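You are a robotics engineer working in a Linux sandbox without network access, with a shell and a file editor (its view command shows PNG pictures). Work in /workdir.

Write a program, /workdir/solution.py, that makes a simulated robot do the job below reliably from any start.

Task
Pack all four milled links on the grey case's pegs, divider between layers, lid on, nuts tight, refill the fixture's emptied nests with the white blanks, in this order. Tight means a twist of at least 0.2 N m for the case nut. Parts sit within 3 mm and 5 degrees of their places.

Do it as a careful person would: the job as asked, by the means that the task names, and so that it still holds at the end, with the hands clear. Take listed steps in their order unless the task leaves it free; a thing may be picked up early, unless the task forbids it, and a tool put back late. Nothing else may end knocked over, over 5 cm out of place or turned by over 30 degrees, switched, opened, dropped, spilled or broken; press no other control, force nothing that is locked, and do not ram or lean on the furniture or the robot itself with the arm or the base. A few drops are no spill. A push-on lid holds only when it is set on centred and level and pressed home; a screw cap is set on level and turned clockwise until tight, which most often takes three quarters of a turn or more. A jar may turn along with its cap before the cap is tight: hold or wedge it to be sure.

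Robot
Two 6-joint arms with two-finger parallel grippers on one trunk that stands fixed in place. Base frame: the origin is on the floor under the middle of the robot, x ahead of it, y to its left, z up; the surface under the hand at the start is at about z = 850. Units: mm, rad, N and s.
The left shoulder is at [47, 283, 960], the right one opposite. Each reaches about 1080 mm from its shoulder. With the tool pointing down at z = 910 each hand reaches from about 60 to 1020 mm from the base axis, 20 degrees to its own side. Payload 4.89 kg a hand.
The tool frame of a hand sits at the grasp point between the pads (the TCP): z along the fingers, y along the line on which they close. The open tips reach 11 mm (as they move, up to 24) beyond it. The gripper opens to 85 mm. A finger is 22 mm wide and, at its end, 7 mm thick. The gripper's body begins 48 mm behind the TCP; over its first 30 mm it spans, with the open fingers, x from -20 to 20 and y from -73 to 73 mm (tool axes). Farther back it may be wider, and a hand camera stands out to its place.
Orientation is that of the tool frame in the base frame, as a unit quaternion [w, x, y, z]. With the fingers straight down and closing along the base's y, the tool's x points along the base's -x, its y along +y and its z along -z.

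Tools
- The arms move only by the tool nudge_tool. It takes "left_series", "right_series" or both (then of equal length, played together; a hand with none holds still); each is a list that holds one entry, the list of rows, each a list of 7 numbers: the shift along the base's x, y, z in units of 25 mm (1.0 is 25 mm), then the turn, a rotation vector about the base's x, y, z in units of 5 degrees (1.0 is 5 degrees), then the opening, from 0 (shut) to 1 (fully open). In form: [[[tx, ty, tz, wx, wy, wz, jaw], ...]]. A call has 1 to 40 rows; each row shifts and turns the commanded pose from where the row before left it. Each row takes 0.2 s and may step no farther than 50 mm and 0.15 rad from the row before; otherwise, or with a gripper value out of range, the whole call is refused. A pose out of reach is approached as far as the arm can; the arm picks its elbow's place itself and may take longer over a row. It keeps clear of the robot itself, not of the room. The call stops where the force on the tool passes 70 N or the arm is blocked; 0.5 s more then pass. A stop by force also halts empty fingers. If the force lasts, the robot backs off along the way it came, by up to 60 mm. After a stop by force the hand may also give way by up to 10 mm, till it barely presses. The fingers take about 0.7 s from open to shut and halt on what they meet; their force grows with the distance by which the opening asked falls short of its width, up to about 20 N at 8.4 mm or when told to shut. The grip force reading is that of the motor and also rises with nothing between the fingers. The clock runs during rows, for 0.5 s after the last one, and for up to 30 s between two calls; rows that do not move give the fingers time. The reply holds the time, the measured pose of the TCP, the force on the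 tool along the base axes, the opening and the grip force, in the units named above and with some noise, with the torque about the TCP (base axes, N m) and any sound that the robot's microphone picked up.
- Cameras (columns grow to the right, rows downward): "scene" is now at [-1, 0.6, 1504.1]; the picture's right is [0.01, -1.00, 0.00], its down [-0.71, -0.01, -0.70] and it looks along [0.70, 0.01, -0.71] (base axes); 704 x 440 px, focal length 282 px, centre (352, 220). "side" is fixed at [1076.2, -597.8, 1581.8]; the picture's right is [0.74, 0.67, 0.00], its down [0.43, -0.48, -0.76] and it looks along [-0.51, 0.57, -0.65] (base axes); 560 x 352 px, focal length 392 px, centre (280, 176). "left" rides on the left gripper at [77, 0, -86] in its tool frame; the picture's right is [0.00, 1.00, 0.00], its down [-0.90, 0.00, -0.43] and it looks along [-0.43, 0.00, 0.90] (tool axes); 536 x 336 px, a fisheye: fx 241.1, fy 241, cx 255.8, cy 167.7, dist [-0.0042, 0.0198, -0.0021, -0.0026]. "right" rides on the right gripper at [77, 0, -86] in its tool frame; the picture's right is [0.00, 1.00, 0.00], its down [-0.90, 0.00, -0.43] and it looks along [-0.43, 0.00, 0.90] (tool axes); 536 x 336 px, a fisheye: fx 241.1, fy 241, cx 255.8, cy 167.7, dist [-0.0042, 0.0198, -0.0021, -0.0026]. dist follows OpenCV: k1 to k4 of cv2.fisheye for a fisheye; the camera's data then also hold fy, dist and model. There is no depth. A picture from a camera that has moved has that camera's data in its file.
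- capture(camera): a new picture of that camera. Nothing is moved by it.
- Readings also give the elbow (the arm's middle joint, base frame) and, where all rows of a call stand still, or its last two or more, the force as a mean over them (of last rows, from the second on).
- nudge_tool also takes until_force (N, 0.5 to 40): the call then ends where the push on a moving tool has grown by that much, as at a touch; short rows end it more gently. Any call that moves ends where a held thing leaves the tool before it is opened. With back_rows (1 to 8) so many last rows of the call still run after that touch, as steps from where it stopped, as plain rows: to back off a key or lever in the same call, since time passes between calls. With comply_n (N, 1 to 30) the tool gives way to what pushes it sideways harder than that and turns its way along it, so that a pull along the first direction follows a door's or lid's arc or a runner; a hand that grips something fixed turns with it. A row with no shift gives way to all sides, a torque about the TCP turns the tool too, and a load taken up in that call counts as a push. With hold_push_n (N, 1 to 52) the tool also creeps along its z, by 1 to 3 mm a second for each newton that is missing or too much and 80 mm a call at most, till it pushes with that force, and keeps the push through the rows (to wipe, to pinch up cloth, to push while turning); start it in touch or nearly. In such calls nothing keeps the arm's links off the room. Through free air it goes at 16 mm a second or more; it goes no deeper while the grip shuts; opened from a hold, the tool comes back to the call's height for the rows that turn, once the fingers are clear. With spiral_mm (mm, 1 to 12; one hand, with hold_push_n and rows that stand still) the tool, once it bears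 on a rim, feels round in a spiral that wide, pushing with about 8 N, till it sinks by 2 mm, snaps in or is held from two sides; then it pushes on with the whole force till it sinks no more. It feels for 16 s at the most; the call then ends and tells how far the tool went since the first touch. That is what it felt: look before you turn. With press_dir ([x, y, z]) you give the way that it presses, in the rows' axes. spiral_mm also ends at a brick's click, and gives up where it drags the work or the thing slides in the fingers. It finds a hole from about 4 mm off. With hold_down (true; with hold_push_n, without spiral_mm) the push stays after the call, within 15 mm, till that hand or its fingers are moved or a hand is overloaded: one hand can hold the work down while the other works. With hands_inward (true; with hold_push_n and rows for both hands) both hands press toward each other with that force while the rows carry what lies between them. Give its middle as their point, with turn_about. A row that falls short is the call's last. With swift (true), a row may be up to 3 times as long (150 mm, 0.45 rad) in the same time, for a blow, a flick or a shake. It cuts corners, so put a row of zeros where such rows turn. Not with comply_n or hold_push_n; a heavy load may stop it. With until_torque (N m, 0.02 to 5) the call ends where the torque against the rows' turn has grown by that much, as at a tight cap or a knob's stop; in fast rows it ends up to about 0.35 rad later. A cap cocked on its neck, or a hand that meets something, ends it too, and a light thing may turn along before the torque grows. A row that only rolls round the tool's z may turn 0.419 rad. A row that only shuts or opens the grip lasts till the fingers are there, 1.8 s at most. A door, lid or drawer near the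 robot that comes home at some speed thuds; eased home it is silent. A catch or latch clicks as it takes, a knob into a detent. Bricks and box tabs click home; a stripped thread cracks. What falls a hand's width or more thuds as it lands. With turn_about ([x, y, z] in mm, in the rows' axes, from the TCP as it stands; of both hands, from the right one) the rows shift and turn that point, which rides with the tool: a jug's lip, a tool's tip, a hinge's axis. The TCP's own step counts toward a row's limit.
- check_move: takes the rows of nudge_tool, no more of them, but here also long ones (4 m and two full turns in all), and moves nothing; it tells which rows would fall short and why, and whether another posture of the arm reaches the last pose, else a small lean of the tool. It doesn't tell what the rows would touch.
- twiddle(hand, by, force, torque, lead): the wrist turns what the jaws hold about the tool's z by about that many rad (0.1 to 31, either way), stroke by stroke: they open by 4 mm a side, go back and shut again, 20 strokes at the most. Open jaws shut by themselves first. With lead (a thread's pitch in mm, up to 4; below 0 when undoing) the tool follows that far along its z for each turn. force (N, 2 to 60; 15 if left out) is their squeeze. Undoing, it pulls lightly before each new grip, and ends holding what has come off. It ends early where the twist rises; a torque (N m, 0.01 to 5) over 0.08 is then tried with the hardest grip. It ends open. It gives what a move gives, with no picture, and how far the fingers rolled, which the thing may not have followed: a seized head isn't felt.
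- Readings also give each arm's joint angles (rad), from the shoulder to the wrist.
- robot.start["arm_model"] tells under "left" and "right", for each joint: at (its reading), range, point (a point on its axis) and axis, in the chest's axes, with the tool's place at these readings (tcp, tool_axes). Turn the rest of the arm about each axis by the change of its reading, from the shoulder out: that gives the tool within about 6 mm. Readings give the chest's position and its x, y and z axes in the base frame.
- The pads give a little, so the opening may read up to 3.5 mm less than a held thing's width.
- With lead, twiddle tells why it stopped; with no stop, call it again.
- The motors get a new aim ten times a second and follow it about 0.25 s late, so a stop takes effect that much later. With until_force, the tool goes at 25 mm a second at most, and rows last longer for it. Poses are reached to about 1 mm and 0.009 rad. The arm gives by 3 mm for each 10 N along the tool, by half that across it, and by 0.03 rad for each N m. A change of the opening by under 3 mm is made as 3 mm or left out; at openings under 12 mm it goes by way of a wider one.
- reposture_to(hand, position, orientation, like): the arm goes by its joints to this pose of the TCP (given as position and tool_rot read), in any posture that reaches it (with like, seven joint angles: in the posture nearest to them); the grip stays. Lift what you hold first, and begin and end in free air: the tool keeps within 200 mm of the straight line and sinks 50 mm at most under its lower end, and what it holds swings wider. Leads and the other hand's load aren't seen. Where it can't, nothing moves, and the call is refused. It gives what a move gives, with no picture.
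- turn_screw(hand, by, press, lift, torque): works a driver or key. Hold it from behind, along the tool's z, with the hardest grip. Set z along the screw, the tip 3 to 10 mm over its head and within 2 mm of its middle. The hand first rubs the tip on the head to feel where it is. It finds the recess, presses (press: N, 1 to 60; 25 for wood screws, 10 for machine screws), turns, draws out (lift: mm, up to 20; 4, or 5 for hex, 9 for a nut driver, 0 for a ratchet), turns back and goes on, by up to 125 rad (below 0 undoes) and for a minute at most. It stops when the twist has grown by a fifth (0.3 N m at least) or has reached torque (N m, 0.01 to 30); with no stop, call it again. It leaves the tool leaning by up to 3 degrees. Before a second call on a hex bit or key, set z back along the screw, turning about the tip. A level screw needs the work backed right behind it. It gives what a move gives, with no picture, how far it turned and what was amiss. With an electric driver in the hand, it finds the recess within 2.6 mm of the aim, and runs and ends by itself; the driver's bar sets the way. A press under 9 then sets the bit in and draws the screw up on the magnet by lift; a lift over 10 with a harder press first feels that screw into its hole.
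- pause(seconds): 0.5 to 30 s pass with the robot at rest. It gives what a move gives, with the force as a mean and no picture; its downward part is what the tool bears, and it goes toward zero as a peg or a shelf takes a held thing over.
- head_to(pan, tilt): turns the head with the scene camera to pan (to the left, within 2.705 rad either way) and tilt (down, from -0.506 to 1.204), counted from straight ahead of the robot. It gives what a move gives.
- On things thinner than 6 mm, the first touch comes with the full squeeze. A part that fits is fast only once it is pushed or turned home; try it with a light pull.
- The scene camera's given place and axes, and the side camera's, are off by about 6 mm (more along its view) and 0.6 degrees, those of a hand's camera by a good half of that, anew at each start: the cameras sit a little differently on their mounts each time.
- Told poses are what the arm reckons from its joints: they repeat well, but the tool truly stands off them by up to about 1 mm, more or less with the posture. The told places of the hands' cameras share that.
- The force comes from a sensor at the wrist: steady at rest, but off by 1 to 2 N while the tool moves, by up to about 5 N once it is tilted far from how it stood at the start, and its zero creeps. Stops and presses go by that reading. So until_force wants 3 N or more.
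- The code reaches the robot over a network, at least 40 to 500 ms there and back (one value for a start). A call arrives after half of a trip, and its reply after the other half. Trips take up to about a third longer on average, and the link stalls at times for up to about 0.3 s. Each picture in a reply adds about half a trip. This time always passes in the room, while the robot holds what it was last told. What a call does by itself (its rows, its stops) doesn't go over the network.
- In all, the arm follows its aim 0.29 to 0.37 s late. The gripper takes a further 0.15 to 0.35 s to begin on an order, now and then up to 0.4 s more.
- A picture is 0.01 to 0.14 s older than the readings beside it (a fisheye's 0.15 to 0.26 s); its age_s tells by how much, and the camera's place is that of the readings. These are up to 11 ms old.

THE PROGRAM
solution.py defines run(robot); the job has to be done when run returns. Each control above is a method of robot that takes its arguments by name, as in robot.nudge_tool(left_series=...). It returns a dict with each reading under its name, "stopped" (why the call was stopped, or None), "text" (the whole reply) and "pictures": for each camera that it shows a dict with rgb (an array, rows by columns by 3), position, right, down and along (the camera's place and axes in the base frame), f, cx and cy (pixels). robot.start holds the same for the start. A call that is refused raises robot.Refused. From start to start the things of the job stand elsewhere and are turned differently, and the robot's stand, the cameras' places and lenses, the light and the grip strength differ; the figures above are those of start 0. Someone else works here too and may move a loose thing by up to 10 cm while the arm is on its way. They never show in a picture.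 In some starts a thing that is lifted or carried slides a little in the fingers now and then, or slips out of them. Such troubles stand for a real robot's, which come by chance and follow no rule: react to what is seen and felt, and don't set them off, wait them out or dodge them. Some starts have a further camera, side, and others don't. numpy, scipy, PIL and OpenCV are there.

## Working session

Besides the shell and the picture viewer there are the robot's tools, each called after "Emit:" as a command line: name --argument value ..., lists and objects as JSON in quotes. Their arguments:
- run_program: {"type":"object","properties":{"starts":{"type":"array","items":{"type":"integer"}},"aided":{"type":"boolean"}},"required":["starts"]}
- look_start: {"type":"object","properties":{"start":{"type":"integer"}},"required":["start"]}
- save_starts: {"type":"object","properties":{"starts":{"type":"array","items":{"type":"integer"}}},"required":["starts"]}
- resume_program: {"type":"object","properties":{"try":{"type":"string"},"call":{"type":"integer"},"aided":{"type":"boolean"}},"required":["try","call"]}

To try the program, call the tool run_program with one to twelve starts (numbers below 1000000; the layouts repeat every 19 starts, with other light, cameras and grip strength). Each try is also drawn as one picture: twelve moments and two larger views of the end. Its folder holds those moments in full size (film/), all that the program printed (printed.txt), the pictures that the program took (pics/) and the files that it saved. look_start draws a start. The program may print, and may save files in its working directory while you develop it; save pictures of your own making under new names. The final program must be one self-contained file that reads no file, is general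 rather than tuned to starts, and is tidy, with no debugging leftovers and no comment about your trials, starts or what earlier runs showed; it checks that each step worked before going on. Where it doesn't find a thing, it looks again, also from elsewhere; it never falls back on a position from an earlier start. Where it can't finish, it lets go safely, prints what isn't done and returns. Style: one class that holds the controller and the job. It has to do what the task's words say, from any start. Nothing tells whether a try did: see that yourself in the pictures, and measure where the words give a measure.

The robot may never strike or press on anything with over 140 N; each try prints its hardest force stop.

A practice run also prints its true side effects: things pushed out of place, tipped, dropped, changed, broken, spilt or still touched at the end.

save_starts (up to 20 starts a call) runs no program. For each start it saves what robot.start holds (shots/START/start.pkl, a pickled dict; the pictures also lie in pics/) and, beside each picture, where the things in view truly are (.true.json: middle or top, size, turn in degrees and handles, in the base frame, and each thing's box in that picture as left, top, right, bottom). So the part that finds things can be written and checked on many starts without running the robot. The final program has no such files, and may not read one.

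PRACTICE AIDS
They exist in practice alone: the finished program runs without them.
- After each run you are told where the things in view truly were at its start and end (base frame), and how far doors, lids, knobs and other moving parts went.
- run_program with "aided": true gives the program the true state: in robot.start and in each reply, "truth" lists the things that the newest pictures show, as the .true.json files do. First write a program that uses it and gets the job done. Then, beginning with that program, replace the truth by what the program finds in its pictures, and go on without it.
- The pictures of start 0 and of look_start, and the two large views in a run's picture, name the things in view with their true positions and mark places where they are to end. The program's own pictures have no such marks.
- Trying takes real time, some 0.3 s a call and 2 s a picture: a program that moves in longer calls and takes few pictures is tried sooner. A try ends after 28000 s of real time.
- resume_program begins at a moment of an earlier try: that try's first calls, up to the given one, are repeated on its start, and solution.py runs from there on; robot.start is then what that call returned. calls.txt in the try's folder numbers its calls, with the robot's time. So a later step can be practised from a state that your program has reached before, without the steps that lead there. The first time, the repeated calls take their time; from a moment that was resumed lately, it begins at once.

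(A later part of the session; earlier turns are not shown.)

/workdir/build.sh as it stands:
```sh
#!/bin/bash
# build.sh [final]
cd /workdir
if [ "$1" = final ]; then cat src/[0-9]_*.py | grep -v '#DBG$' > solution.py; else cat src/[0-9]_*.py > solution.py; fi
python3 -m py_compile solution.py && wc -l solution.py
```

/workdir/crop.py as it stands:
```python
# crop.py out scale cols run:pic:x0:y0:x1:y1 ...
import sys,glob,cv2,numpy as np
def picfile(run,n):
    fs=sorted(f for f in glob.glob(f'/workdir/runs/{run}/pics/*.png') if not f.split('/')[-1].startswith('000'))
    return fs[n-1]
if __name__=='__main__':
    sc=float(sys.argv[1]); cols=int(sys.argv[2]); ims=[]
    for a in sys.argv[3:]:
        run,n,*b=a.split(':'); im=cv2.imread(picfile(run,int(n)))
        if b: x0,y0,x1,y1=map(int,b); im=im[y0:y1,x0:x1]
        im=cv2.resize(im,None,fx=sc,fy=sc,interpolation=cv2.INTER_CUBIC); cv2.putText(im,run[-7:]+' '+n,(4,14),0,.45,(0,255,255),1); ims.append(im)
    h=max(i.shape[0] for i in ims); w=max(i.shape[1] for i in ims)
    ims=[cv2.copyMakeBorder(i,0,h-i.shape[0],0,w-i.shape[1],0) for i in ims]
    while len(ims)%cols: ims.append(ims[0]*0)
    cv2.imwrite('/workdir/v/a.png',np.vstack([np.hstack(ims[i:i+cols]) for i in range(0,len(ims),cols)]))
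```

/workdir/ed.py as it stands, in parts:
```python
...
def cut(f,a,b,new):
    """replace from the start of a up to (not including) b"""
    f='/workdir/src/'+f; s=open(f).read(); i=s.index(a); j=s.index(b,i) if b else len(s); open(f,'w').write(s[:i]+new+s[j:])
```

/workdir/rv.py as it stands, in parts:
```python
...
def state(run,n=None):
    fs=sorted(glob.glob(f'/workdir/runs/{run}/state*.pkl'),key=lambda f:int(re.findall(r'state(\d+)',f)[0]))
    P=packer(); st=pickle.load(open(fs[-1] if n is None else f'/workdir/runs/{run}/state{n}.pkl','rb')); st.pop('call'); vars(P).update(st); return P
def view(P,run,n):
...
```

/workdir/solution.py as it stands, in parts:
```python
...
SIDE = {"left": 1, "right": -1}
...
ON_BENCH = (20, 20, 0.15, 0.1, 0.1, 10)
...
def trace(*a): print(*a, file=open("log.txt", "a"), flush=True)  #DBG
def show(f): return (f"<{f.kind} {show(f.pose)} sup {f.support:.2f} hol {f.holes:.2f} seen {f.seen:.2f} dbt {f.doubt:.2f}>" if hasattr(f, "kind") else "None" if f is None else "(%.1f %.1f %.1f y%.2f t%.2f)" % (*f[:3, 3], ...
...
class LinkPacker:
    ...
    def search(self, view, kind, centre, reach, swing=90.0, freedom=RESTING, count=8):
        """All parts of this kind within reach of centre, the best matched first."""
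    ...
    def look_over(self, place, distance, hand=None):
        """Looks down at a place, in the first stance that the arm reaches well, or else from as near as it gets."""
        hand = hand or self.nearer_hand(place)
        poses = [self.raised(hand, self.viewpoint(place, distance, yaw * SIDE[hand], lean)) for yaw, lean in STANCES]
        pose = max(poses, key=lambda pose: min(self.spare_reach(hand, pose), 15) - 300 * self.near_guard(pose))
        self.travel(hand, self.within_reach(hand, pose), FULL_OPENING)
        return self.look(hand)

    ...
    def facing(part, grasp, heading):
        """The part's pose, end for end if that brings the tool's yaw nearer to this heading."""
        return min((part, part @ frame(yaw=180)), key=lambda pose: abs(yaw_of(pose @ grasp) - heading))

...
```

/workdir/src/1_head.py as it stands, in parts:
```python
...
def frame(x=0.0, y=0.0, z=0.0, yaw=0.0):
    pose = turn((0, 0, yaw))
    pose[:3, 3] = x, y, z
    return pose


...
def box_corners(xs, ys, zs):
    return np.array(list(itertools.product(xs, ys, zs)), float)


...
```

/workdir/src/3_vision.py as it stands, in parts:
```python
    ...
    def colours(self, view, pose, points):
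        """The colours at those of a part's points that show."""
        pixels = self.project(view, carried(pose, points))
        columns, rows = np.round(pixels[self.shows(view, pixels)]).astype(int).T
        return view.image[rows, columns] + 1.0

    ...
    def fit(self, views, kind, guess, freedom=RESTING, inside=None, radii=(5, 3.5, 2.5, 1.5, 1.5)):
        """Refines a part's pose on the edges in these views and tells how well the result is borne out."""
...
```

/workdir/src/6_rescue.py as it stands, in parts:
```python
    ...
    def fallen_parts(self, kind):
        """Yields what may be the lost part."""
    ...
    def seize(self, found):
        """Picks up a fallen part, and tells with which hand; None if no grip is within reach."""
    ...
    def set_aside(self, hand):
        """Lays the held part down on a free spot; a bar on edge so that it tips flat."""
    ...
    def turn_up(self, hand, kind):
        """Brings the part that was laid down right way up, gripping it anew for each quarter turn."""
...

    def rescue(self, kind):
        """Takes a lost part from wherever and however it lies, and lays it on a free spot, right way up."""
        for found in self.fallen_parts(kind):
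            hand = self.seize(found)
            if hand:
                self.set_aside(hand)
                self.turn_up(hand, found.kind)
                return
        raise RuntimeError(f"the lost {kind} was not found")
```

```bash
cd /workdir && cat src/7_nuts* src/8_job*; echo ------; cat exp3.py; echo -----; cat t21.py; echo ----; cat exp4.py; cat rv.py; cat lg.sh; cat ed.py
```

```text
    # ------------------------------------------------------------------ tightening

    def roll(self, hand, degrees, opening, step=23.0, still=0, **options):
        """Sets the opening and then rolls the tool about its own axis, clockwise for a positive angle."""
        self.jaw[hand] = opening / FULL_OPENING
        count = int(np.ceil(abs(degrees) / step))
        axis, advance = self.aim[hand][:3, 2], NUT_PITCH * degrees / 360
        turning = [*map(float, np.r_[axis * advance / 25, axis * degrees / 5] / count), self.jaw[hand]]
        resting = [0.0] * 6 + [self.jaw[hand]]
        rows = [resting] + [turning] * count + [resting] * still
        self.readings.update(self.robot.nudge_tool(**{hand + "_series": [rows]}, **options))
        stopped = self.readings["stopped"]
        self.aim[hand] = self.pose(hand) if stopped else self.aim[hand] @ frame(z=advance, yaw=degrees)
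        trace("   roll", round(degrees), round(yaw_of(self.pose(hand)), 1), self.width(hand), self.readings[hand + "_grasp_force"], self.readings[hand + "_torque"][2], (stopped or "")[:18], [(t["centre"][2], t.get("yaw")) for t in self.readings.get("truth", []) if t["name"] == "case nut" and np.hypot(*(t["centre"] - self.pose(hand)[:3, 3])[:2]) < 20])  #DBG
        return stopped

    def hold_case(self, hand, end):
        """Presses shut fingers on the lid, at the corner farthest from the nut that is to be turned."""
        outward = SIDE[hand] * np.sign(self.case[1, 1])
        corner = carried(self.case, (-end * 58, outward * 42, CASE_RIM + 4))
        tool = tool_pose(*corner, 90 * SIDE[hand], 42) @ frame(11, 0, -tip_reach(0))
        self.parked.discard(hand)
        self.fly(hand, shifted(tool, y=70 * SIDE[hand], z=80), 0)
        self.move(hand, shifted(tool, z=12), step=25)
        if not self.lower(hand, 18) or abs(self.pose(hand)[2, 3] - tool[2, 3]) > 5:
            raise RuntimeError("the second hand did not find the lid")
        self.move(hand, still=5, hold_push_n=12, press_dir=[0, 0, -1], hold_down=True)
        trace("  holding", show(tool), show(self.pose(hand)), self.readings[hand + "_wrist_force"])  #DBG

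    def release_case(self, hand):
        self.move(hand, shifted(self.pose(hand), z=25), shifted(self.pose(hand), y=70 * SIDE[hand], z=80), step=25)
        self.park(hand)

    def run_down(self, hand):
        """Turns the nut in long strokes until it meets the lid, and tells whether it did."""
        for _ in range(12):
            self.roll(hand, yaw_of(self.aim[hand]) - 125, NUT_OPENING)
            seated = self.roll(hand, 250, 0, until_torque=0.15)
            if seated or self.width(hand) < GRIP_WIDTH["nut"] - 5:
                return bool(seated)
        return False

    def pull_tight(self, hand):
        """Turns the nut slowly up to a safe margin over the twist asked, or as far as the fingers hold."""
        for torque in (1.7 * TIGHT, 1.7 * TIGHT, 1.2 * TIGHT, 1.05 * TIGHT):
            self.roll(hand, yaw_of(self.aim[hand]) - 40.5, NUT_OPENING)
            self.set_opening(hand, 0)
            trace("  try torque", round(torque, 2))  #DBG
            if "torque" in (self.roll(hand, 48, 0, step=1.25, until_torque=torque) or ""):
                return True
        return False

    def tighten(self, hand, end):
        """Runs down and tightens the nut on this end's stud while the other hand holds the case."""
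        other, seat = HANDS[hand == "left"], self.case @ frame(end * STUD_X, 0, CASE_RIM + 4)
        self.travel(hand, shifted(tool_pose(*seat[:3, 3], 90 * SIDE[hand]), z=60), NUT_OPENING)
        self.lower(hand, 60 - 3.5 - tip_reach(GRIP_WIDTH["nut"]), step=5.0)
        try:
            self.hold_case(other, end)
            return self.run_down(hand) and self.pull_tight(hand)
        finally:
            self.let_go(hand, NUT_OPENING)
            self.release_case(other)

    def nut_height(self, hand, end):
        """How high over the lid the nut is seen on this end's stud; None where it is not seen there."""
        self.travel(hand, tool_pose(*carried(self.case, (end * STUD_X, 0, 105)), 90 * SIDE[hand]), FULL_OPENING)
        view = self.look(hand)
        self.measure_case(view, "closed case")
        seat = self.case @ frame(end * STUD_X, 0, CASE_RIM + 4)
        found = max((self.fit([view], "nut", shifted(seat, z=z), SLID_DOWN) for z in (0, 5)),
                    key=lambda fit: fit.support)
        trace("  tight nut", show(found), six_of(np.linalg.inv(seat) @ found.pose).round(2))  #DBG
        return found.pose[2, 3] - seat[2, 3] if found.support > 0.55 else None

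    # ------------------------------------------------------------------ the places of the parts

    def measure_case(self, view, kind="case"):
        found = self.find_near(view, kind, self.case)
        if found:
            self.case = found.pose
        return bool(found)

    def measure_divider(self, view):
        if not self.measure_case(view):
            return False
        seat = self.case @ frame(z=CASE_FLOOR + 16)
        found = self.fit([view], "divider", seat, (2, 2, 0.5, 0.1, 0.1, 1), self.case, (3.5, 2.5, 1.5, 1.5))
        trace("  divider in case", show(found), six_of(np.linalg.inv(self.case) @ found.pose).round(2))  #DBG
        if found.support > 0.6:
            self.divider_in_case = np.linalg.inv(self.case) @ found.pose
        return True

    def measure_nest(self, view, nest):
        found = self.find_near(view, nest, self.nests[nest])
        if found:
            self.nests[nest] = found.pose
        return bool(found)

    def place(self, kind, seat, **details):
        """What there is to know about setting a part down.

        seat gives the part's pose at its place, measure brings that up to date from a view, and check does so
        once the part is there. view_from is where the part is held for that view: a shift in the heading's axes
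        and a height above the bench. The part may first touch at entry above its seat, is held by its guides
        from guided on, and has play to all sides. After so many tries the grip is measured anew, as a touch may
        shift it. The fingers open by release to let go.
        """
        place = SimpleNamespace(kind=kind, seat=seat, hands=HANDS, heading={"left": 90, "right": -90}, along=0.0,
                                measure=self.measure_case, view_from=((50, 0), 76), play=1.0, tries=4, release=10)
        vars(place).update(details)
        vars(place).setdefault("check", place.measure)
        return place

    def link_place(self, layer, end):
        def seat():
            floor = self.divider_in_case @ frame(z=SIZE["divider"][2]) if layer else frame(z=CASE_FLOOR)
            return self.case @ floor @ frame(end * PEG_X, 0, 0, 90)
        return self.place("link", seat, measure=self.measure_divider if layer else self.measure_case,
                          view_from=((25, 0), 80), entry=PEG_HEIGHT + 1, guided=PEG_HEIGHT - 1.5, release=5)

    def divider_place(self):
        return self.place("divider", lambda: self.case @ frame(z=CASE_FLOOR + 16), entry=CASE_RIM - 20, guided=8, tries=1)

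    def lid_place(self):
        return self.place("lid", lambda: self.case @ frame(z=CASE_RIM), check=lambda view: self.measure_case(view, "closed case"),
                          view_from=((60, 0), 72), entry=STUD_TOP - CASE_RIM, guided=14.5, play=0.7)

    def nut_place(self, end):
        return self.place("nut", lambda: self.case @ frame(end * STUD_X, 0, STUD_TOP - NUT_DROP),
                          hands=HANDS if end > 0 else ("left",),
                          measure=lambda view: self.measure_case(view, "closed case"), view_from=((35, 0), 76),
                          entry=NUT_DROP, guided=4.5, play=0.8)

    def nest_place(self, nest):
        heading, along = NEST_GRIP[nest]
        return self.place("blank", lambda: self.nests[nest] @ frame(yaw=90), hands=("left",), heading={"left": heading},
                          along=along, measure=lambda view: self.measure_nest(view, nest), view_from=((0, heading), 115),
                          entry=NEST_WALL, guided=11, play=0.6, release=6)

    # ------------------------------------------------------------------ the job

    def fetch_loose(self, place):
        for hint in itertools.chain([] if self.laid_at is None else [self.laid_at], self.hints(place.kind)):
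            hand = self.pick_loose(hint, place)
            if hand:
                return hand
        self.lost_at = place.seat()
        raise RuntimeError(f"no loose {place.kind} was found")

    def fetch_from_nest(self, nest, kind="link"):
        heading, along = NEST_GRIP[nest]
        grasps = [self.grasp_for(kind, lean, along) for lean in (LEAN, 32, 38)]
        part = self.nests[nest] @ frame(yaw=heading)
        grasp = max(grasps, key=lambda grasp: min(25, self.spare_reach("left", shifted(part @ grasp, z=45))))
        self.travel("left", shifted(part @ grasp, z=45), FULL_OPENING)
        if not self.measure_nest(self.look("left"), nest):
            raise RuntimeError(f"the {nest} could not be measured")
        self.pick("left", kind, self.nests[nest] @ frame(yaw=heading), grasp)
        return "left"

    def transfer(self, place, nest=None):
        """Brings a part to its place, from a nest or from where it lies loose, and copes with setbacks."""
        trace("=====", place.kind, nest, self.readings["t"], "call", self.robot.n)  #DBG
        self.laid_at, self.failed_grips = None, []
        for _ in range(14):
            try:
                hand = next((hand for hand in HANDS if self.held[hand]), None)
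                if hand:
                    self.set_aside(hand)
                if self.lost_at is not None:
                    self.rescue(place.kind)
                hand = self.fetch_from_nest(nest) if nest and self.laid_at is None else self.fetch_loose(place)
                self.put(hand, place)
                self.placed.append((place.kind, place.seat()))
                return hand
            except RuntimeError as setback:
                print(f"Setback: {setback}.")
                trace("!!!!! SETBACK", setback, "call", self.robot.n, show(self.lost_at))  #DBG
        raise RuntimeError(f"the {place.kind} could not be brought to its place")

    def fasten(self, end):
        """Sets a nut on this end's stud and tightens it."""
        place = self.nut_place(end)
        hand = self.transfer(place)
        for _ in range(4):
            try:
                tight = self.tighten(hand, end)
                height = self.nut_height(hand, end)
            except RuntimeError as setback:
                print(f"Setback: {setback}.")
                trace("!!!!! SETBACK", setback, "call", self.robot.n)  #DBG
                continue
            if tight and (height is None or height < 2):
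                return
            if height is None:
                _, self.lost_at = self.placed.pop()
                hand = self.transfer(place)
        raise RuntimeError("a nut did not get tight")

    def get_ready(self):
        for lookout in LOOKOUTS[:2]:
            self.survey(*lookout)
        for hand in HANDS[::-1]:
            self.calibrate(hand)
        for lookout in LOOKOUTS[2:4]:
            self.survey(*lookout)
        self.case = self.find_fixed("case")
        self.nests["right nest"] = self.find_fixed("right nest")
        self.nests["left nest"] = self.nests["right nest"] @ frame(y=NEST_PITCH)
        self.survey(*carried(self.nests["left nest"], (30, -100, 0))[:2])
        spots = [(self.nests["right nest"][0, 3] - APRON, y) for y in (0, 120, -120)]
        self.free_spots = sorted(spots, key=lambda spot: round(self.clutter(spot), 2))
        trace("  spots", [(np.round(s), round(self.clutter(s), 4)) for s in self.free_spots])  #DBG

    def work(self):
        steps = [
            ("finding the case and the fixture", self.get_ready),
            ("the first link", lambda: self.transfer(self.link_place(0, 1))),
            ("the second link", lambda: self.transfer(self.link_place(0, -1))),
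            ("the divider", lambda: self.transfer(self.divider_place())),
            ("the third link", lambda: self.transfer(self.link_place(1, 1), "right nest")),
            ("the fourth link", lambda: self.transfer(self.link_place(1, -1), "left nest")),
            ("the lid", lambda: self.transfer(self.lid_place())),
            ("the far nut", lambda: self.fasten(1)),
            ("the near nut", lambda: self.fasten(-1)),
            ("the right blank", lambda: self.transfer(self.nest_place("right nest"))),
            ("the left blank", lambda: self.transfer(self.nest_place("left nest"))),
        ]
        steps = steps[getattr(self, "skip", 0):]  #DBG
        try:
            while steps:
                steps[0][1]()
                steps.pop(0)
                trace("STATE", {k: v for k, v in vars(self).items() if k in ("bench", "parked")}, "call", self.robot.n); dump(self, len(steps))  #DBG
            print("The job is done.")
            trace("DONE", self.readings["t"])  #DBG
        except (RuntimeError, self.robot.Refused) as failure:
            print(f"Stopped: {failure}. Not done: {', '.join(name for name, _ in steps)}.")
            trace("!!!!! STOPPED", failure)  #DBG
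        self.withdraw()

    def withdraw(self):
        """Lays down what is still held and takes both hands clear of the work."""
        for hand in sorted(HANDS, key=lambda hand: not self.held[hand]):
            try:
                if self.held[hand]:
                    self.set_aside(hand)
                self.park(hand)
            except (RuntimeError, self.robot.Refused) as failure:
                print(f"The {hand} hand could not be taken clear: {failure}.")


def run(robot):
    robot = Counted(robot)  #DBG
    LinkPacker(robot).work()
class Counted:  #DBG
    def __init__(s, r): s.r = r; s.n = 0; s.start = r.start; s.Refused = r.Refused  #DBG
    def __getattr__(s, k):  #DBG
        def call(**a):  #DBG
            s.n += 1; r = getattr(s.r, k)(**a)  #DBG
            for line in r.get("text", "").splitlines():  #DBG
                if "sound" in line or "heard" in line or "microphone" in line: trace("   SOUND call", s.n, line[:200])  #DBG
            return r  #DBG
        return call  #DBG
def dump(P, left):  #DBG
    import pickle; pickle.dump(dict({k: v for k, v in vars(P).items() if k not in ("robot", "readings", "overviews")}, call=P.robot.n), open(f"state{11 - left}.pkl", "wb"))  #DBG
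------

_fly, _transfer = LinkPacker.fly, LinkPacker.transfer
def transfer(self, place, nest=None):
    if not hasattr(self, "rng"): self.rng = np.random.default_rng(int(abs(self.robot.start["left_position"][0]) * 10) + SEED)
    self.drop = self.rng.random() < 0.75
    return _transfer(self, place, nest)
def fly(self, hand, goal, opening=None):
    if not (self.held[hand] and getattr(self, "drop", False)): return _fly(self, hand, goal, opening)
    self.drop = False; start = self.aim[hand]; height = self.carry_height(hand, start, goal)
    lifted, over = (self.within_reach(hand, shifted(pose, z=max(0.0, height - pose[2, 3]))) for pose in (start, goal))
    self.move(hand, lifted)
    way = [self.within_reach(hand, p) for p in poses_between(self.aim[hand], over, 44.0)]
    k = int(self.rng.integers(0, len(way) + 1)); held = self.held[hand]; self.held[hand] = None
    poses = [self.aim[hand]] + way[:k + 3] + [way[min(k + 2, len(way) - 1)]] * 3
    rows = [[*map(float, np.r_[(b - a)[:3, 3] / 25, six_of(b @ np.linalg.inv(a))[3:] / 5]), 0.0 if i < k else min(1.0, (GRIP_WIDTH[held.kind] + 14) / 85)] for i, (a, b) in enumerate(zip(poses, poses[1:]))]
    self.readings.update(self.robot.nudge_tool(**{hand + "_series": [rows[:40]]})); self.aim[hand] = self.pose(hand); self.jaw[hand] = rows[-1][6]
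    self.lost_at = self.pose(hand) @ held.grip
    self.move(hand, still=5)
    r = self.robot.capture(camera=hand)
    self.shots += 1
    trace("DROPPED", held.kind, k, len(way), show(self.lost_at), [(t["centre"], t.get("yaw"), t.get("tilt")) for t in r.get("truth", []) if held.kind in t["name"] and "case" != t["name"][-4:] and "alum" not in t["name"] and np.hypot(*(t["centre"] - self.lost_at[:3, 3])[:2]) < 200])
    raise RuntimeError("test drop")
LinkPacker.fly, LinkPacker.transfer = fly, transfer
-----
from t19 import *
ims=[]
for s in (0,3,7,11):
    run=f'015_start{s}'; P=state(run); row=[]
    L=open(f'runs/{run}/log.txt').read().splitlines(); pics=[]
    for l in L:
        m=re.match(r'   picture (\d+)',l)
        if m: pics.append(int(m[1]))
        m=re.match(r'  SEEN <link \((\S+) (\S+) (\S+) y(\S+)',l)
        if m:
            T=S.frame(*map(float,m.groups()))
            for n in pics[-2:]:
                v=view(P,run,n); f=P.fit([v],'link',T)
                pts=np.stack(np.broadcast_arrays(np.arange(-55,55,.4)[None,:],np.arange(-20,20,.4)[:,None],16.),-1)
                row.append(cv2.remap(v.lens['rgb'][:,:,::-1].copy(),P.project(v,S.carried(f.pose,pts)).astype(np.float32),None,cv2.INTER_CUBIC))
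    ims.append(np.hstack(row))
cv2.imwrite('v/a.png',np.vstack(ims))
----

def truth(P, name):
    P.shots += 1
    r = P.robot.capture(camera="scene")
    trace("   TRUTH", [{k: v for k, v in t.items() if k not in ("box", "size", "name")} for t in r.get("truth", []) if name in t["name"] and t["centre"][0] < P.free_spots[0][0] + 70])
def quarter(P, hand, kind, new):
    QUARTER_TURNED_OLD = dict(QUARTER_TURNED); QUARTER_TURNED.clear(); QUARTER_TURNED[kind] = new
    P.turn_up(hand, kind); QUARTER_TURNED.clear(); QUARTER_TURNED.update(QUARTER_TURNED_OLD)
def see(P, kind):
    P.lost_at = P.laid_at
    found = next(P.fallen_parts(kind), None); trace("  SEEN", show(found)); truth(P, kind); P.lost_at = None
def attempt(P, name, f):
    trace("#####", name)
    try: f()
    except RuntimeError as e:
        trace("!!!!! SETBACK", e)
        for h in HANDS:
            if P.held[h]: P.set_aside(h)
def run(robot):
    P = LinkPacker(Counted(robot)); P.get_ready(); dump(P, 10)
    def nut():
        hand = P.fetch_loose(P.nut_place(1)); P.set_aside(hand); see(P, "nut")
        quarter(P, hand, "nut upside down", "nut on edge"); see(P, "nut")
        quarter(P, hand, "nut on edge", "nut"); see(P, "nut")
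    def fix(kind):
        P.lost_at = P.laid_at; P.rescue(kind); see(P, kind)
    def lean():
        hand = P.fetch_loose(P.nut_place(1)); g = P.held[hand]; g.grip = g.grip @ turn((0, -45, 0)); P.set_aside(hand); see(P, "nut")
    def away():
        hand = P.fetch_loose(P.nut_place(1)); x = P.free_spots[0][0]; P.free_spots = [(x, 230)]; P.set_aside(hand); P.free_spots = [(x, 0)]; P.laid_at = None
    def link():
        hand = P.fetch_loose(P.link_place(0, 1)); P.set_aside(hand); see(P, "link")
        P.turn_up(hand, "link upside down"); see(P, "link")
        P.turn_up(hand, "link upside down"); see(P, "link")
    attempt(P, "nut", nut); attempt(P, "fix", lambda: fix("nut")); attempt(P, "lean", lean); attempt(P, "fix", lambda: fix("nut"))
    attempt(P, "away", away); attempt(P, "link", link)
    P.withdraw()
# views of a run as the program saw them
from dev import *
import crop,re
def logged(run):
    return {int(m[1]):(m[2],[float(m[i]) for i in range(3,8)],float(m[8])) for m in re.finditer(r'picture (\d+) (\w+) \((\S+) (\S+) (\S+) y(\S+) t(\S+)\) (\S+)',open(f'/workdir/runs/{run}/log.txt').read())}
def state(run,n=None):
    fs=sorted(glob.glob(f'/workdir/runs/{run}/state*.pkl'),key=lambda f:int(re.findall(r'state(\d+)',f)[0]))
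    P=packer(); st=pickle.load(open(fs[-1] if n is None else f'/workdir/runs/{run}/state{n}.pkl','rb')); st.pop('call'); vars(P).update(st); return P
def view(P,run,n):
    hand,p,w=logged(run)[n]; f=crop.picfile(run,n)
    pic=json.load(open(f[:-4]+'.json')); pic['rgb']=cv2.imread(f)[:,:,::-1].copy(); pic['dist']=np.array(pic['dist'])
    told=np.eye(4); told[:3,:3]=np.array([pic['right'],pic['down'],pic['along']]).T; told[:3,3]=pic['position']
    tool=told@np.linalg.inv(S.CAMERA_MOUNT)
    up=tool[:3,:3]@[1,0,0]; lean=np.degrees(np.arcsin(up[2]))
    tool=S.tool_pose(*p[:3],p[3],np.sign(lean)*p[4] if p[4]>1 else 0) if abs(abs(lean)-p[4])<2 else S.shifted(tool,*(np.array(p[:3])-tool[:3,3]))
    return P.view_of(hand,pic,tool,w)
#!/bin/bash
# lg.sh run [pattern] [width]
sed 's/stopped in row.*as was asked.*/TOUCH/' /workdir/runs/$1/log.txt | grep -v "^STATE" | grep -E "${2:-.}" | cut -c1-${3:-200}
def sub(f,a,b):
    f='/workdir/src/'+f; s=open(f).read(); assert s.count(a)==1,(f,s.count(a),a); open(f,'w').write(s.replace(a,b))
def cut(f,a,b,new):
    """replace from the start of a up to (not including) b"""
    f='/workdir/src/'+f; s=open(f).read(); i=s.index(a); j=s.index(b,i) if b else len(s); open(f,'w').write(s[:i]+new+s[j:])
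```

```bash
cd /workdir && cat > t22.py <<'EOF'
from t19 import *
def relief(P,v,pose):
    ys=np.arange(-11,11.1,1.0)
    prof=np.log([P.colours(v,pose,S.box_corners(np.arange(-14,14.1,2),(y,),(16,))).mean() for y in ys])
    res=prof-np.polyval(np.polyfit(ys,prof,1),ys)
    return np.abs(np.diff(prof)).max(), res.std(), np.abs(prof[2:]-prof[:-2]).max()
for s in (0,3,7,11):
    run=f'015_start{s}'; P=state(run); row=[]
    L=open(f'runs/{run}/log.txt').read().splitlines(); pics=[]
    for l in L:
        m=re.match(r'   picture (\d+)',l)
        if m: pics.append(int(m[1]))
        m=re.match(r'  SEEN <link \((\S+) (\S+) (\S+) y(\S+)',l)
        if m:
            T=S.frame(*map(float,m.groups()))
            for n in pics[-2:]:
                v=view(P,run,n); f=P.fit([v],'link',T)
                print(s,n,np.round(relief(P,v,f.pose),3))
EOF
python3 t22.py; ls runs | tail -30
```

```text
0 77 [0.206 0.088 0.315]
0 78 [0.355 0.157 0.557]
0 81 [0.009 0.005 0.014]
0 82 [0.009 0.003 0.015]
0 85 [0.077 0.055 0.127]
0 86 [0.267 0.115 0.367]
3 93 [0.3   0.137 0.445]
3 94 [0.181 0.1   0.274]
3 97 [0.113 0.098 0.207]
3 98 [0.286 0.143 0.395]
3 101 [0.227 0.114 0.31 ]
3 102 [0.233 0.103 0.316]
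7 74 [0.273 0.121 0.388]
7 75 [0.125 0.079 0.191]
7 78 [0.007 0.003 0.011]
7 79 [0.009 0.004 0.013]
7 82 [0.132 0.076 0.239]
7 83 [0.148 0.101 0.292]
11 74 [0.284 0.128 0.436]
11 75 [0.275 0.11  0.36 ]
11 78 [0.012 0.007 0.013]
11 79 [0.013 0.005 0.018]
11 82 [0.209 0.071 0.168]
11 83 [0.318 0.122 0.392]
012_start1
012_start15
012_start21
012_start3
012_start6
012_start8
013_start0
013_start10
013_start12
013_start2
013_start3
013_start4
013_start5
013_start6
013_start7
013_start9
014_start11
014_start14
014_start16
014_start17
014_start18
014_start19
014_start20
014_start23
014_start25
014_start32
015_start0
015_start11
015_start3
015_start7
```

```bash
cd /workdir && sed -n '/##### link/,$p' runs/015_start3/log.txt | grep -E "grip|laid|SEEN|TRUTH|SETBACK|move" | cut -c1-220; echo; sed -n '/##### link/,$p' runs/015_start7/log.txt | grep -E "grip|laid|SEEN|TRUTH|SETBACK|move" | cut -c1-220
```

```text
  grip right link (738.4 -457.3 882.5 y-91.96 t25.47) short 0.6 width 31.5 22.4 [-1.3, -0.3, -1.1]
   move right (415.9 -6.6 864.0 y-90.08 t25.80) -> (416.9 -5.9 878.9 y-90.29 t25.89) [-0.6, -0.2, -1.3] 31.5 stopped in row 12 (right hand): the force on the tool changed by as much as was asked; the commanded pose now l
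  laid link 415.646716784257 0 -0.1
  SEEN <link (417.5 1.4 850.2 y-90.57 t5.28) sup 0.81 hol 0.57 seen 1.00 dbt 0.22>
   TRUTH [{'centre': [417.0, 1.0, 858.0], 'yaw': 0.0, 'tilt': 0, 'foot_top_z': [850.0, 866.0]}]
  SEEN <link (416.8 1.3 849.6 y-90.18 t0.63) sup 0.83 hol 0.75 seen 1.00 dbt 0.16>
   TRUTH [{'centre': [417.0, 1.0, 858.0], 'yaw': 0.0, 'tilt': 0, 'foot_top_z': [850.0, 866.0]}]
  SEEN <link (416.5 1.3 849.9 y-90.13 t1.26) sup 0.94 hol 0.84 seen 1.00 dbt 0.16>
   TRUTH [{'centre': [417.0, 1.0, 858.0], 'yaw': 0.0, 'tilt': 0, 'foot_top_z': [850.0, 866.0]}]

  grip right link (707.0 -457.1 881.7 y-87.07 t25.50) short 0.4 width 31.7 31.7 [0.1, -0.4, 1.6]
   move right (316.7 -7.0 862.7 y-89.88 t25.52) -> (317.0 -7.0 881.7 y-89.92 t25.50) [0.2, -0.7, 0.1] 31.7 stopped in row 10 (right hand): the force on the tool changed by as much as was asked; the commanded pose now lie
  laid link 316.2831808992522 0 4.0
  SEEN <link (316.8 0.2 850.6 y-90.03 t0.83) sup 1.00 hol 1.00 seen 1.00 dbt 0.15>
   TRUTH [{'centre': [317.0, 0.0, 858.0], 'yaw': 0.0, 'tilt': 0, 'foot_top_z': [850.0, 866.0]}]
  grip right link upside down (316.3 30.2 876.5 y-90.00 t32.00) short 1.0 width 31.7 31.8 [-1.5, -0.8, -0.4]
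   move right (316.4 -18.5 914.4 y-90.02 t58.13) -> (316.9 -17.9 929.6 y-90.11 t57.95) [1.2, 0.4, 3.4] 31.7 stopped in row 11 (right hand): the force on the tool changed by as much as was asked; the commanded pose now li
  laid link on end 316.2831808992522 0 0.3
  grip right link on end (316.3 14.2 934.5 y-90.00 t32.00) short 0.8 width 31.7 32.2 [-0.8, -0.8, -0.2]
   move right (316.1 -33.9 856.5 y-90.00 t57.71) -> (316.9 -33.5 871.6 y-89.96 t57.91) [1.2, -0.2, 2.4] 31.7 stopped in row 11 (right hand): the force on the tool changed by as much as was asked; the commanded pose now l
  laid link 316.2831808992522 0 0.1
  SEEN <link (317.0 0.7 850.4 y-90.12 t0.67) sup 0.98 hol 1.00 seen 1.00 dbt 0.15>
   TRUTH []
  grip right link upside down (316.3 30.2 876.5 y-90.00 t32.00) short 1.1 width 31.9 31.7 [-1.1, -0.9, -0.1]
   move right (316.1 -18.8 914.6 y-90.05 t57.89) -> (315.7 -18.7 929.8 y-90.18 t58.13) [0.6, -1.0, 2.7] 31.7 stopped in row 11 (right hand): the force on the tool changed by as much as was asked; the commanded pose now l
  laid link on end 316.2831808992522 0 0.2
  grip right link on end (316.3 14.2 934.5 y-90.00 t32.00) short 0.8 width 31.7 31.8 [-1.2, -0.7, -0.2]
   move right (316.1 -34.6 856.1 y-89.97 t57.69) -> (315.9 -34.0 871.4 y-89.82 t57.99) [0.7, -0.3, 2.5] 31.7 stopped in row 11 (right hand): the force on the tool changed by as much as was asked; the commanded pose now l
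  laid link 316.2831808992522 0 0.1
  SEEN <link (315.4 13.8 850.5 y-89.47 t0.58) sup 0.99 hol 1.00 seen 1.00 dbt 0.15>
   TRUTH [{'centre': [316.0, 14.0, 858.0], 'yaw': 0.0, 'tilt': 0, 'foot_top_z': [850.0, 866.0]}]
```

```bash
cd /workdir && python3 - <<'EOF'
from ed import *
cut('6_rescue.py','    def rescue(self, kind):',None,'''    def lies_pocket_down(self, hand):
        """Whether the link that was laid down shows its smooth side; brings its pose up to date."""
        view = self.look_over(self.laid_at, 190, hand)
        results = self.search(view, "link", self.laid_at, 60, freedom=ON_BENCH)
        if not results:
            return False
        self.laid_at = self.facing(results[0].pose, frame(), 90 * SIDE[hand])
        across = np.arange(-11.0, 12.0)
        shades = np.log([self.colours(view, self.laid_at, box_corners(np.arange(-14, 15, 2), (y,), (16,))).mean()
                         for y in across])
        trace("  pocket", show(results[0]), np.std(shades - np.polyval(np.polyfit(across, shades, 1), across)).round(3))  #DBG
        return np.std(shades - np.polyval(np.polyfit(across, shades, 1), across)) < 0.02

    def rescue(self, kind):
        """Takes a lost part from wherever and however it lies, and lays it on a free spot, right way up."""
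        for found in self.fallen_parts(kind):
            hand = self.seize(found)
            if hand:
                self.set_aside(hand)
                self.turn_up(hand, found.kind)
                if kind == "link" and self.lies_pocket_down(hand):
                    self.turn_up(hand, "link upside down")
                return
        raise RuntimeError(f"the lost {kind} was not found")
''')
EOF
./build.sh; grep -n "levelled" solution.py | head
```

```text
1394 solution.py
110:def levelled(pose):
726:            pose = levelled(turned)
732:        first = levelled(views[0][1])
```

Emit:
run_program --starts '[38,39,41,44,51,53]'

```text
start 38: the program ran to its end; ended at 641 s after 321 calls; force stops 0; side effects: none; picture: runs/016_start38/film.png
truly, at the start (base frame, mm): milled link middle [806.0, 101.0, 935.0], turned 0.0 degrees; milled link middle [806.0, 457.0, 935.0], turned 0.0 degrees; milled link middle [638.0, -350.0, 862.0], turned -2.0 degrees; milled link middle [706.0, -350.0, 862.0], turned 3.0 degrees; case divider middle [504.0, 128.0, 860.0], turned 97.0 degrees; case lid middle [446.0, -186.0, 861.0], turned -90.0 degrees; case nut middle [454.0, -60.0, 858.0], turned -12.0 degrees; case nut middle [521.0, 12.0, 858.0], turned -14.0 degrees; white blank middle [523.0, 254.0, 858.0], turned -67.0 degrees; white blank middle [458.0, 345.0, 858.0], turned 66.0 degrees; link case middle [655.0, -25.0, 879.0], turned 0.0 degrees; aluminium blank middle [638.0, -180.0, 862.0], turned 2.0 degrees; spindle guard middle [706.0, 648.0, 1343.0], turned to 0.0 degrees (shut 0.0, open 100.0); aluminium blank middle [706.0, -177.0, 862.0], turned -3.0 degrees; tray for blanks middle [745.0, -180.0, 861.0], turned 0.0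 degrees; four-nest fixture middle [816.0, 285.0, 922.0], turned 0.0 degrees
truly, at the end (base frame, mm): milled link middle [684.0, -25.0, 881.0], turned -1.0 degrees; milled link middle [626.0, -24.0, 881.0], turned 179.0 degrees; milled link middle [627.0, -25.0, 862.0], turned -1.0 degrees; milled link middle [685.0, -25.0, 862.0], turned -1.0 degrees; case divider middle [655.0, -25.0, 880.0], turned 179.0 degrees; case lid middle [656.0, -26.0, 904.0], turned 179.0 degrees; case nut middle [574.0, -24.0, 905.0], turned 65.0 degrees; case nut middle [738.0, -26.0, 905.0], turned -117.0 degrees; white blank middle [806.0, 457.0, 935.0], turned -180.0 degrees; white blank middle [806.0, 101.0, 935.0], turned 180.0 degrees
truly, parts that move: spindle guard turns from 0 (shut) to 100 (open) degrees: 0 at the start, 0 to 0 on the way, 0 at the end; vise screw turns from 0 (shut) to 1080 (open) degrees: 0 at the start, 0 to 0 on the way, 0 at the end; sliding jaw slides from -1 (shut) to 12 (open) mm: 0.1 at the start, 0.1 to 0.1 on the way, 0.1 at the end; near left ball plunger slides from 0 (shut) to 2 (open) mm: -0 at the start, -0 to -0 on the way, -0 at the end
The job is done.

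start 39: the program ran to its end; ended at 767 s after 341 calls; force stops 0; side effects: none; picture: runs/016_start39/film.png
truly, at the start (base frame, mm): milled link middle [856.0, 51.0, 935.0], turned 0.0 degrees; milled link middle [856.0, 407.0, 935.0], turned 0.0 degrees; milled link middle [688.0, -400.0, 862.0], turned -2.0 degrees; milled link middle [756.0, -400.0, 862.0], turned 3.0 degrees; case divider middle [545.0, 80.0, 860.0], turned 94.0 degrees; case lid middle [560.0, -295.0, 861.0], turned 89.0 degrees; case nut middle [554.0, -113.0, 858.0], turned -37.0 degrees; case nut middle [519.0, -40.0, 858.0], turned 146.0 degrees; white blank middle [555.0, 188.0, 858.0], turned 95.0 degrees; white blank middle [574.0, 301.0, 858.0], turned 63.0 degrees
truly, at the end (base frame, mm): milled link middle [735.0, -76.0, 881.0], turned -1.0 degrees; milled link middle [678.0, -76.0, 881.0], turned 180.0 degrees; milled link middle [735.0, -76.0, 862.0], turned -1.0 degrees; milled link middle [676.0, -75.0, 862.0], turned -1.0 degrees; case divider middle [706.0, -76.0, 880.0], turned 179.0 degrees; case lid middle [706.0, -75.0, 904.0], turned 0.0 degrees; case nut middle [788.0, -76.0, 905.0], turned -140.0 degrees; case nut middle [624.0, -75.0, 905.0], turned -136.0 degrees; white blank middle [856.0, 51.0, 935.0], turned 180.0 degrees; white blank middle [856.0, 407.0, 935.0], turned 0.0 degrees
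truly, parts that move: vise screw turns from 0 (shut) to 1080 (open) degrees: 0 at the start, 0 to 0 on the way, 0 at the end; sliding jaw slides from -1 (shut) to 12 (open) mm: 0.1 at the start, 0.1 to 0.1 on the way, 0.1 at the end; spindle guard turns from 0 (shut) to 100 (open) degrees: 0 at the start, 0 to 0 on the way, 0 at the end; near left ball plunger slides from 0 (shut) to 2 (open) mm: -0 at the start, -0 to -0 on the way, -0 at the end
The job is done.

start 41: the program ran to its end; ended at 689 s after 328 calls; force stops 0; side effects: none; picture: runs/016_start41/film.png
truly, at the start (base frame, mm): milled link middle [906.0, 1.0, 935.0], turned 0.0 degrees; milled link middle [906.0, 357.0, 935.0], turned 0.0 degrees; milled link middle [738.0, -450.0, 862.0], turned -2.0 degrees; milled link middle [806.0, -450.0, 862.0], turned 3.0 degrees; case divider middle [598.0, 36.0, 860.0], turned 101.0 degrees; case lid middle [593.0, -322.0, 861.0], turned 78.0 degrees; case nut middle [545.0, -111.0, 858.0], turned 10.0 degrees; case nut middle [592.0, -122.0, 858.0], turned -14.0 degrees; white blank middle [566.0, 149.0, 858.0], turned 88.0 degrees; white blank middle [584.0, 236.0, 858.0], turned 86.0 degrees; aluminium blank middle [738.0, -280.0, 862.0], turned 2.0 degrees; link case middle [755.0, -125.0, 879.0], turned 0.0 degrees; aluminium blank middle [806.0, -277.0, 862.0], turned -3.0 degrees
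truly, at the end (base frame, mm): milled link middle [786.0, -126.0, 881.0], turned -1.0 degrees; milled link middle [729.0, -125.0, 881.0], turned 180.0 degrees; milled link middle [786.0, -125.0, 862.0], turned -1.0 degrees; milled link middle [728.0, -126.0, 862.0], turned 0.0 degrees; case divider middle [757.0, -125.0, 880.0], turned 0.0 degrees; case lid middle [757.0, -125.0, 904.0], turned 0.0 degrees; case nut middle [839.0, -126.0, 905.0], turned -93.0 degrees; case nut middle [675.0, -125.0, 905.0], turned 64.0 degrees; white blank middle [906.0, 357.0, 935.0], turned 0.0 degrees; white blank middle [906.0, 1.0, 935.0], turned -180.0 degrees
truly, parts that move: sliding jaw slides from -1 (shut) to 12 (open) mm: 0.1 at the start, 0.1 to 0.1 on the way, 0.1 at the end; spindle guard turns from 0 (shut) to 100 (open) degrees: 0 at the start, 0 to 0 on the way, 0 at the end; near left ball plunger slides from 0 (shut) to 2 (open) mm: -0 at the start, -0 to -0 on the way, -0 at the end
The job is done.

start 44: the program ran to its end; ended at 257 s after 148 calls; force stops 0; side effects: none; picture: runs/016_start44/film.png
truly, at the start (base frame, mm): milled link middle [906.0, 151.0, 935.0], turned 0.0 degrees; milled link middle [906.0, 507.0, 935.0], turned 0.0 degrees; milled link middle [738.0, -300.0, 862.0], turned -2.0 degrees; milled link middle [806.0, -300.0, 862.0], turned 3.0 degrees; case divider middle [622.0, 182.0, 860.0], turned 90.0 degrees; case lid middle [613.0, -175.0, 861.0], turned 91.0 degrees; case nut middle [586.0, -34.0, 858.0], turned -4.0 degrees; case nut middle [608.0, 27.0, 858.0], turned -46.0 degrees; white blank middle [606.0, 302.0, 858.0], turned 106.0 degrees; white blank middle [598.0, 378.0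, 858.0], turned 92.0 degrees; spindle guard middle [806.0, 698.0, 1343.0], turned to 0.0 degrees (shut 0.0, open 100.0)
truly, at the end (base frame, mm): milled link middle [906.0, 151.0, 935.0], turned 0.0 degrees; milled link middle [906.0, 507.0, 935.0], turned 0.0 degrees; milled link middle [738.0, -300.0, 862.0], turned -2.0 degrees; milled link middle [806.0, -300.0, 862.0], turned 3.0 degrees; case divider middle [622.0, 182.0, 860.0], turned 90.0 degrees; case lid middle [613.0, -175.0, 861.0], turned 91.0 degrees; case nut middle [586.0, -34.0, 858.0], turned -4.0 degrees; case nut middle [608.0, 27.0, 858.0], turned -46.0 degrees; white blank middle [606.0, 302.0, 858.0], turned 106.0 degrees; white blank middle [598.0, 378.0, 858.0], turned 92.0 degrees
truly, parts that move: spindle guard turns from 0 (shut) to 100 (open) degrees: 0 at the start, 0 to 0 on the way, 0 at the end; vise screw turns from 0 (shut) to 1080 (open) degrees: 0 at the start, 0 to 0 on the way, 0 at the end; sliding jaw slides from -1 (shut) to 12 (open) mm: 0.1 at the start, 0.1 to 0.1 on the way, 0.1 at the end
Stopped: the left arm did not reach its goal. Not done: finding the case and the fixture, the first link, the second link, the divider, the third link, the fourth link, the lid, the far nut, the near nut, the right blank, the left blank.

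start 51: the program ran to its end; ended at 743 s after 375 calls; force stops 0; side effects: spindle guard was changed; picture: runs/016_start51/film.png
truly, at the start (base frame, mm): milled link middle [806.0, -49.0, 935.0], turned 0.0 degrees; milled link middle [806.0, 307.0, 935.0], turned 0.0 degrees; milled link middle [638.0, -500.0, 862.0], turned -2.0 degrees; milled link middle [706.0, -500.0, 862.0], turned 3.0 degrees; case divider middle [501.0, -24.0, 860.0], turned 84.0 degrees; case lid middle [479.0, -355.0, 861.0], turned 126.0 degrees; case nut middle [493.0, -190.0, 858.0], turned -23.0 degrees; case nut middle [517.0, -140.0, 858.0], turned -18.0 degrees; white blank middle [492.0, 98.0, 858.0], turned 106.0 degrees; white blank middle [493.0, 221.0, 858.0], turned 99.0 degrees; aluminium blank middle [638.0, -330.0, 862.0], turned 2.0 degrees; link case middle [655.0, -175.0, 879.0], turned 0.0 degrees; aluminium blank middle [706.0, -327.0, 862.0], turned -3.0 degrees; spindle guard middle [706.0, 498.0, 1343.0], turned to 0.0 degrees (shut 0.0, open 100.0); tray for blanks middle [745.0, -330.0, 861.0], turned 0.0 degrees; four-nest fixture middle [816.0, 135.0, 922.0], turned 0.0 degrees
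truly, at the end (base frame, mm): milled link middle [687.0, -175.0, 881.0], turned -1.0 degrees; milled link middle [629.0, -174.0, 881.0], turned 179.0 degrees; milled link middle [627.0, -174.0, 862.0], turned -1.0 degrees; milled link middle [686.0, -174.0, 862.0], turned -1.0 degrees; case divider middle [657.0, -174.0, 880.0], turned -1.0 degrees; case lid middle [658.0, -174.0, 904.0], turned -1.0 degrees; case nut middle [739.0, -175.0, 905.0], turned -156.0 degrees; case nut middle [575.0, -173.0, 905.0], turned 60.0 degrees; white blank middle [806.0, 307.0, 935.0], turned 0.0 degrees; white blank middle [806.0, -49.0, 935.0], turned 180.0 degrees; aluminium blank middle [865.0, 307.0, 935.0], turned 0.0 degrees; four-nest fixture middle [816.0, 135.0, 922.0], turned 0.0 degrees; sliding jaw middle [965.0, 107.0, 914.0], slid to 0.1 (shut -1.0, open 12.0); aluminium blank middle [865.0, -49.0, 935.0], turned 0.0 degrees; aluminium blank middle [638.0, -330.0, 862.0], turned 2.0 degrees; aluminium blank middle [706.0, -327.0, 862.0], turned -3.0 degrees
truly, parts that move: spindle guard turns from 0 (shut) to 100 (open) degrees: 0 at the start, 0 to 51.9 on the way, 51.9 at the end; sliding jaw slides from -1 (shut) to 12 (open) mm: 0.1 at the start, 0.1 to 0.1 on the way, 0.1 at the end; near left ball plunger slides from 0 (shut) to 2 (open) mm: -0 at the start, -0 to -0 on the way, -0 at the end
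Setback: the left arm was stopped on its way.
The job is done.
The left hand could not be taken clear: the left arm was stopped on its way.

start 53: the program ran to its end; ended at 720 s after 345 calls; force stops 0; side effects: none; picture: runs/016_start53/film.png
truly, at the start (base frame, mm): milled link middle [856.0, -49.0, 935.0], turned 0.0 degrees; milled link middle [856.0, 307.0, 935.0], turned 0.0 degrees; milled link middle [688.0, -500.0, 862.0], turned -2.0 degrees; milled link middle [756.0, -500.0, 862.0], turned 3.0 degrees; case divider middle [553.0, -12.0, 860.0], turned 92.0 degrees; case lid middle [437.0, -263.0, 861.0], turned 94.0 degrees; case nut middle [550.0, -198.0, 858.0], turned -6.0 degrees; case nut middle [512.0, -130.0, 858.0], turned -3.0 degrees; white blank middle [560.0, 101.0, 858.0], turned 82.0 degrees; white blank middle [554.0, 214.0, 858.0], turned 161.0 degrees; aluminium blank middle [688.0, -330.0, 862.0], turned 2.0 degrees; link case middle [705.0, -175.0, 879.0], turned 0.0 degrees; aluminium blank middle [756.0, -327.0, 862.0], turned -3.0 degrees
truly, at the end (base frame, mm): milled link middle [734.0, -176.0, 881.0], turned 0.0 degrees; milled link middle [677.0, -175.0, 881.0], turned 180.0 degrees; milled link middle [735.0, -175.0, 862.0], turned 0.0 degrees; milled link middle [676.0, -175.0, 862.0], turned 0.0 degrees; case divider middle [705.0, -175.0, 880.0], turned 0.0 degrees; case lid middle [706.0, -175.0, 904.0], turned 0.0 degrees; case nut middle [624.0, -175.0, 905.0], turned 72.0 degrees; case nut middle [788.0, -176.0, 905.0], turned -106.0 degrees; white blank middle [856.0, 307.0, 935.0], turned 0.0 degrees; white blank middle [856.0, -49.0, 935.0], turned 180.0 degrees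; aluminium blank middle [688.0, -330.0, 862.0], turned 2.0 degrees
truly, parts that move: vise screw turns from 0 (shut) to 1080 (open) degrees: 0 at the start, 0 to 0 on the way, 0 at the end; sliding jaw slides from -1 (shut) to 12 (open) mm: 0.1 at the start, 0.1 to 0.1 on the way, 0.1 at the end; spindle guard turns from 0 (shut) to 100 (open) degrees: 0 at the start, 0 to 0 on the way, 0 at the end; near left ball plunger slides from 0 (shut) to 2 (open) mm: -0 at the start, -0 to -0 on the way, -0 at the end; far left ball plunger slides from 0 (shut) to 2 (open) mm: -0 at the start, -0 to -0 on the way, -0 at the end
The job is done.
```

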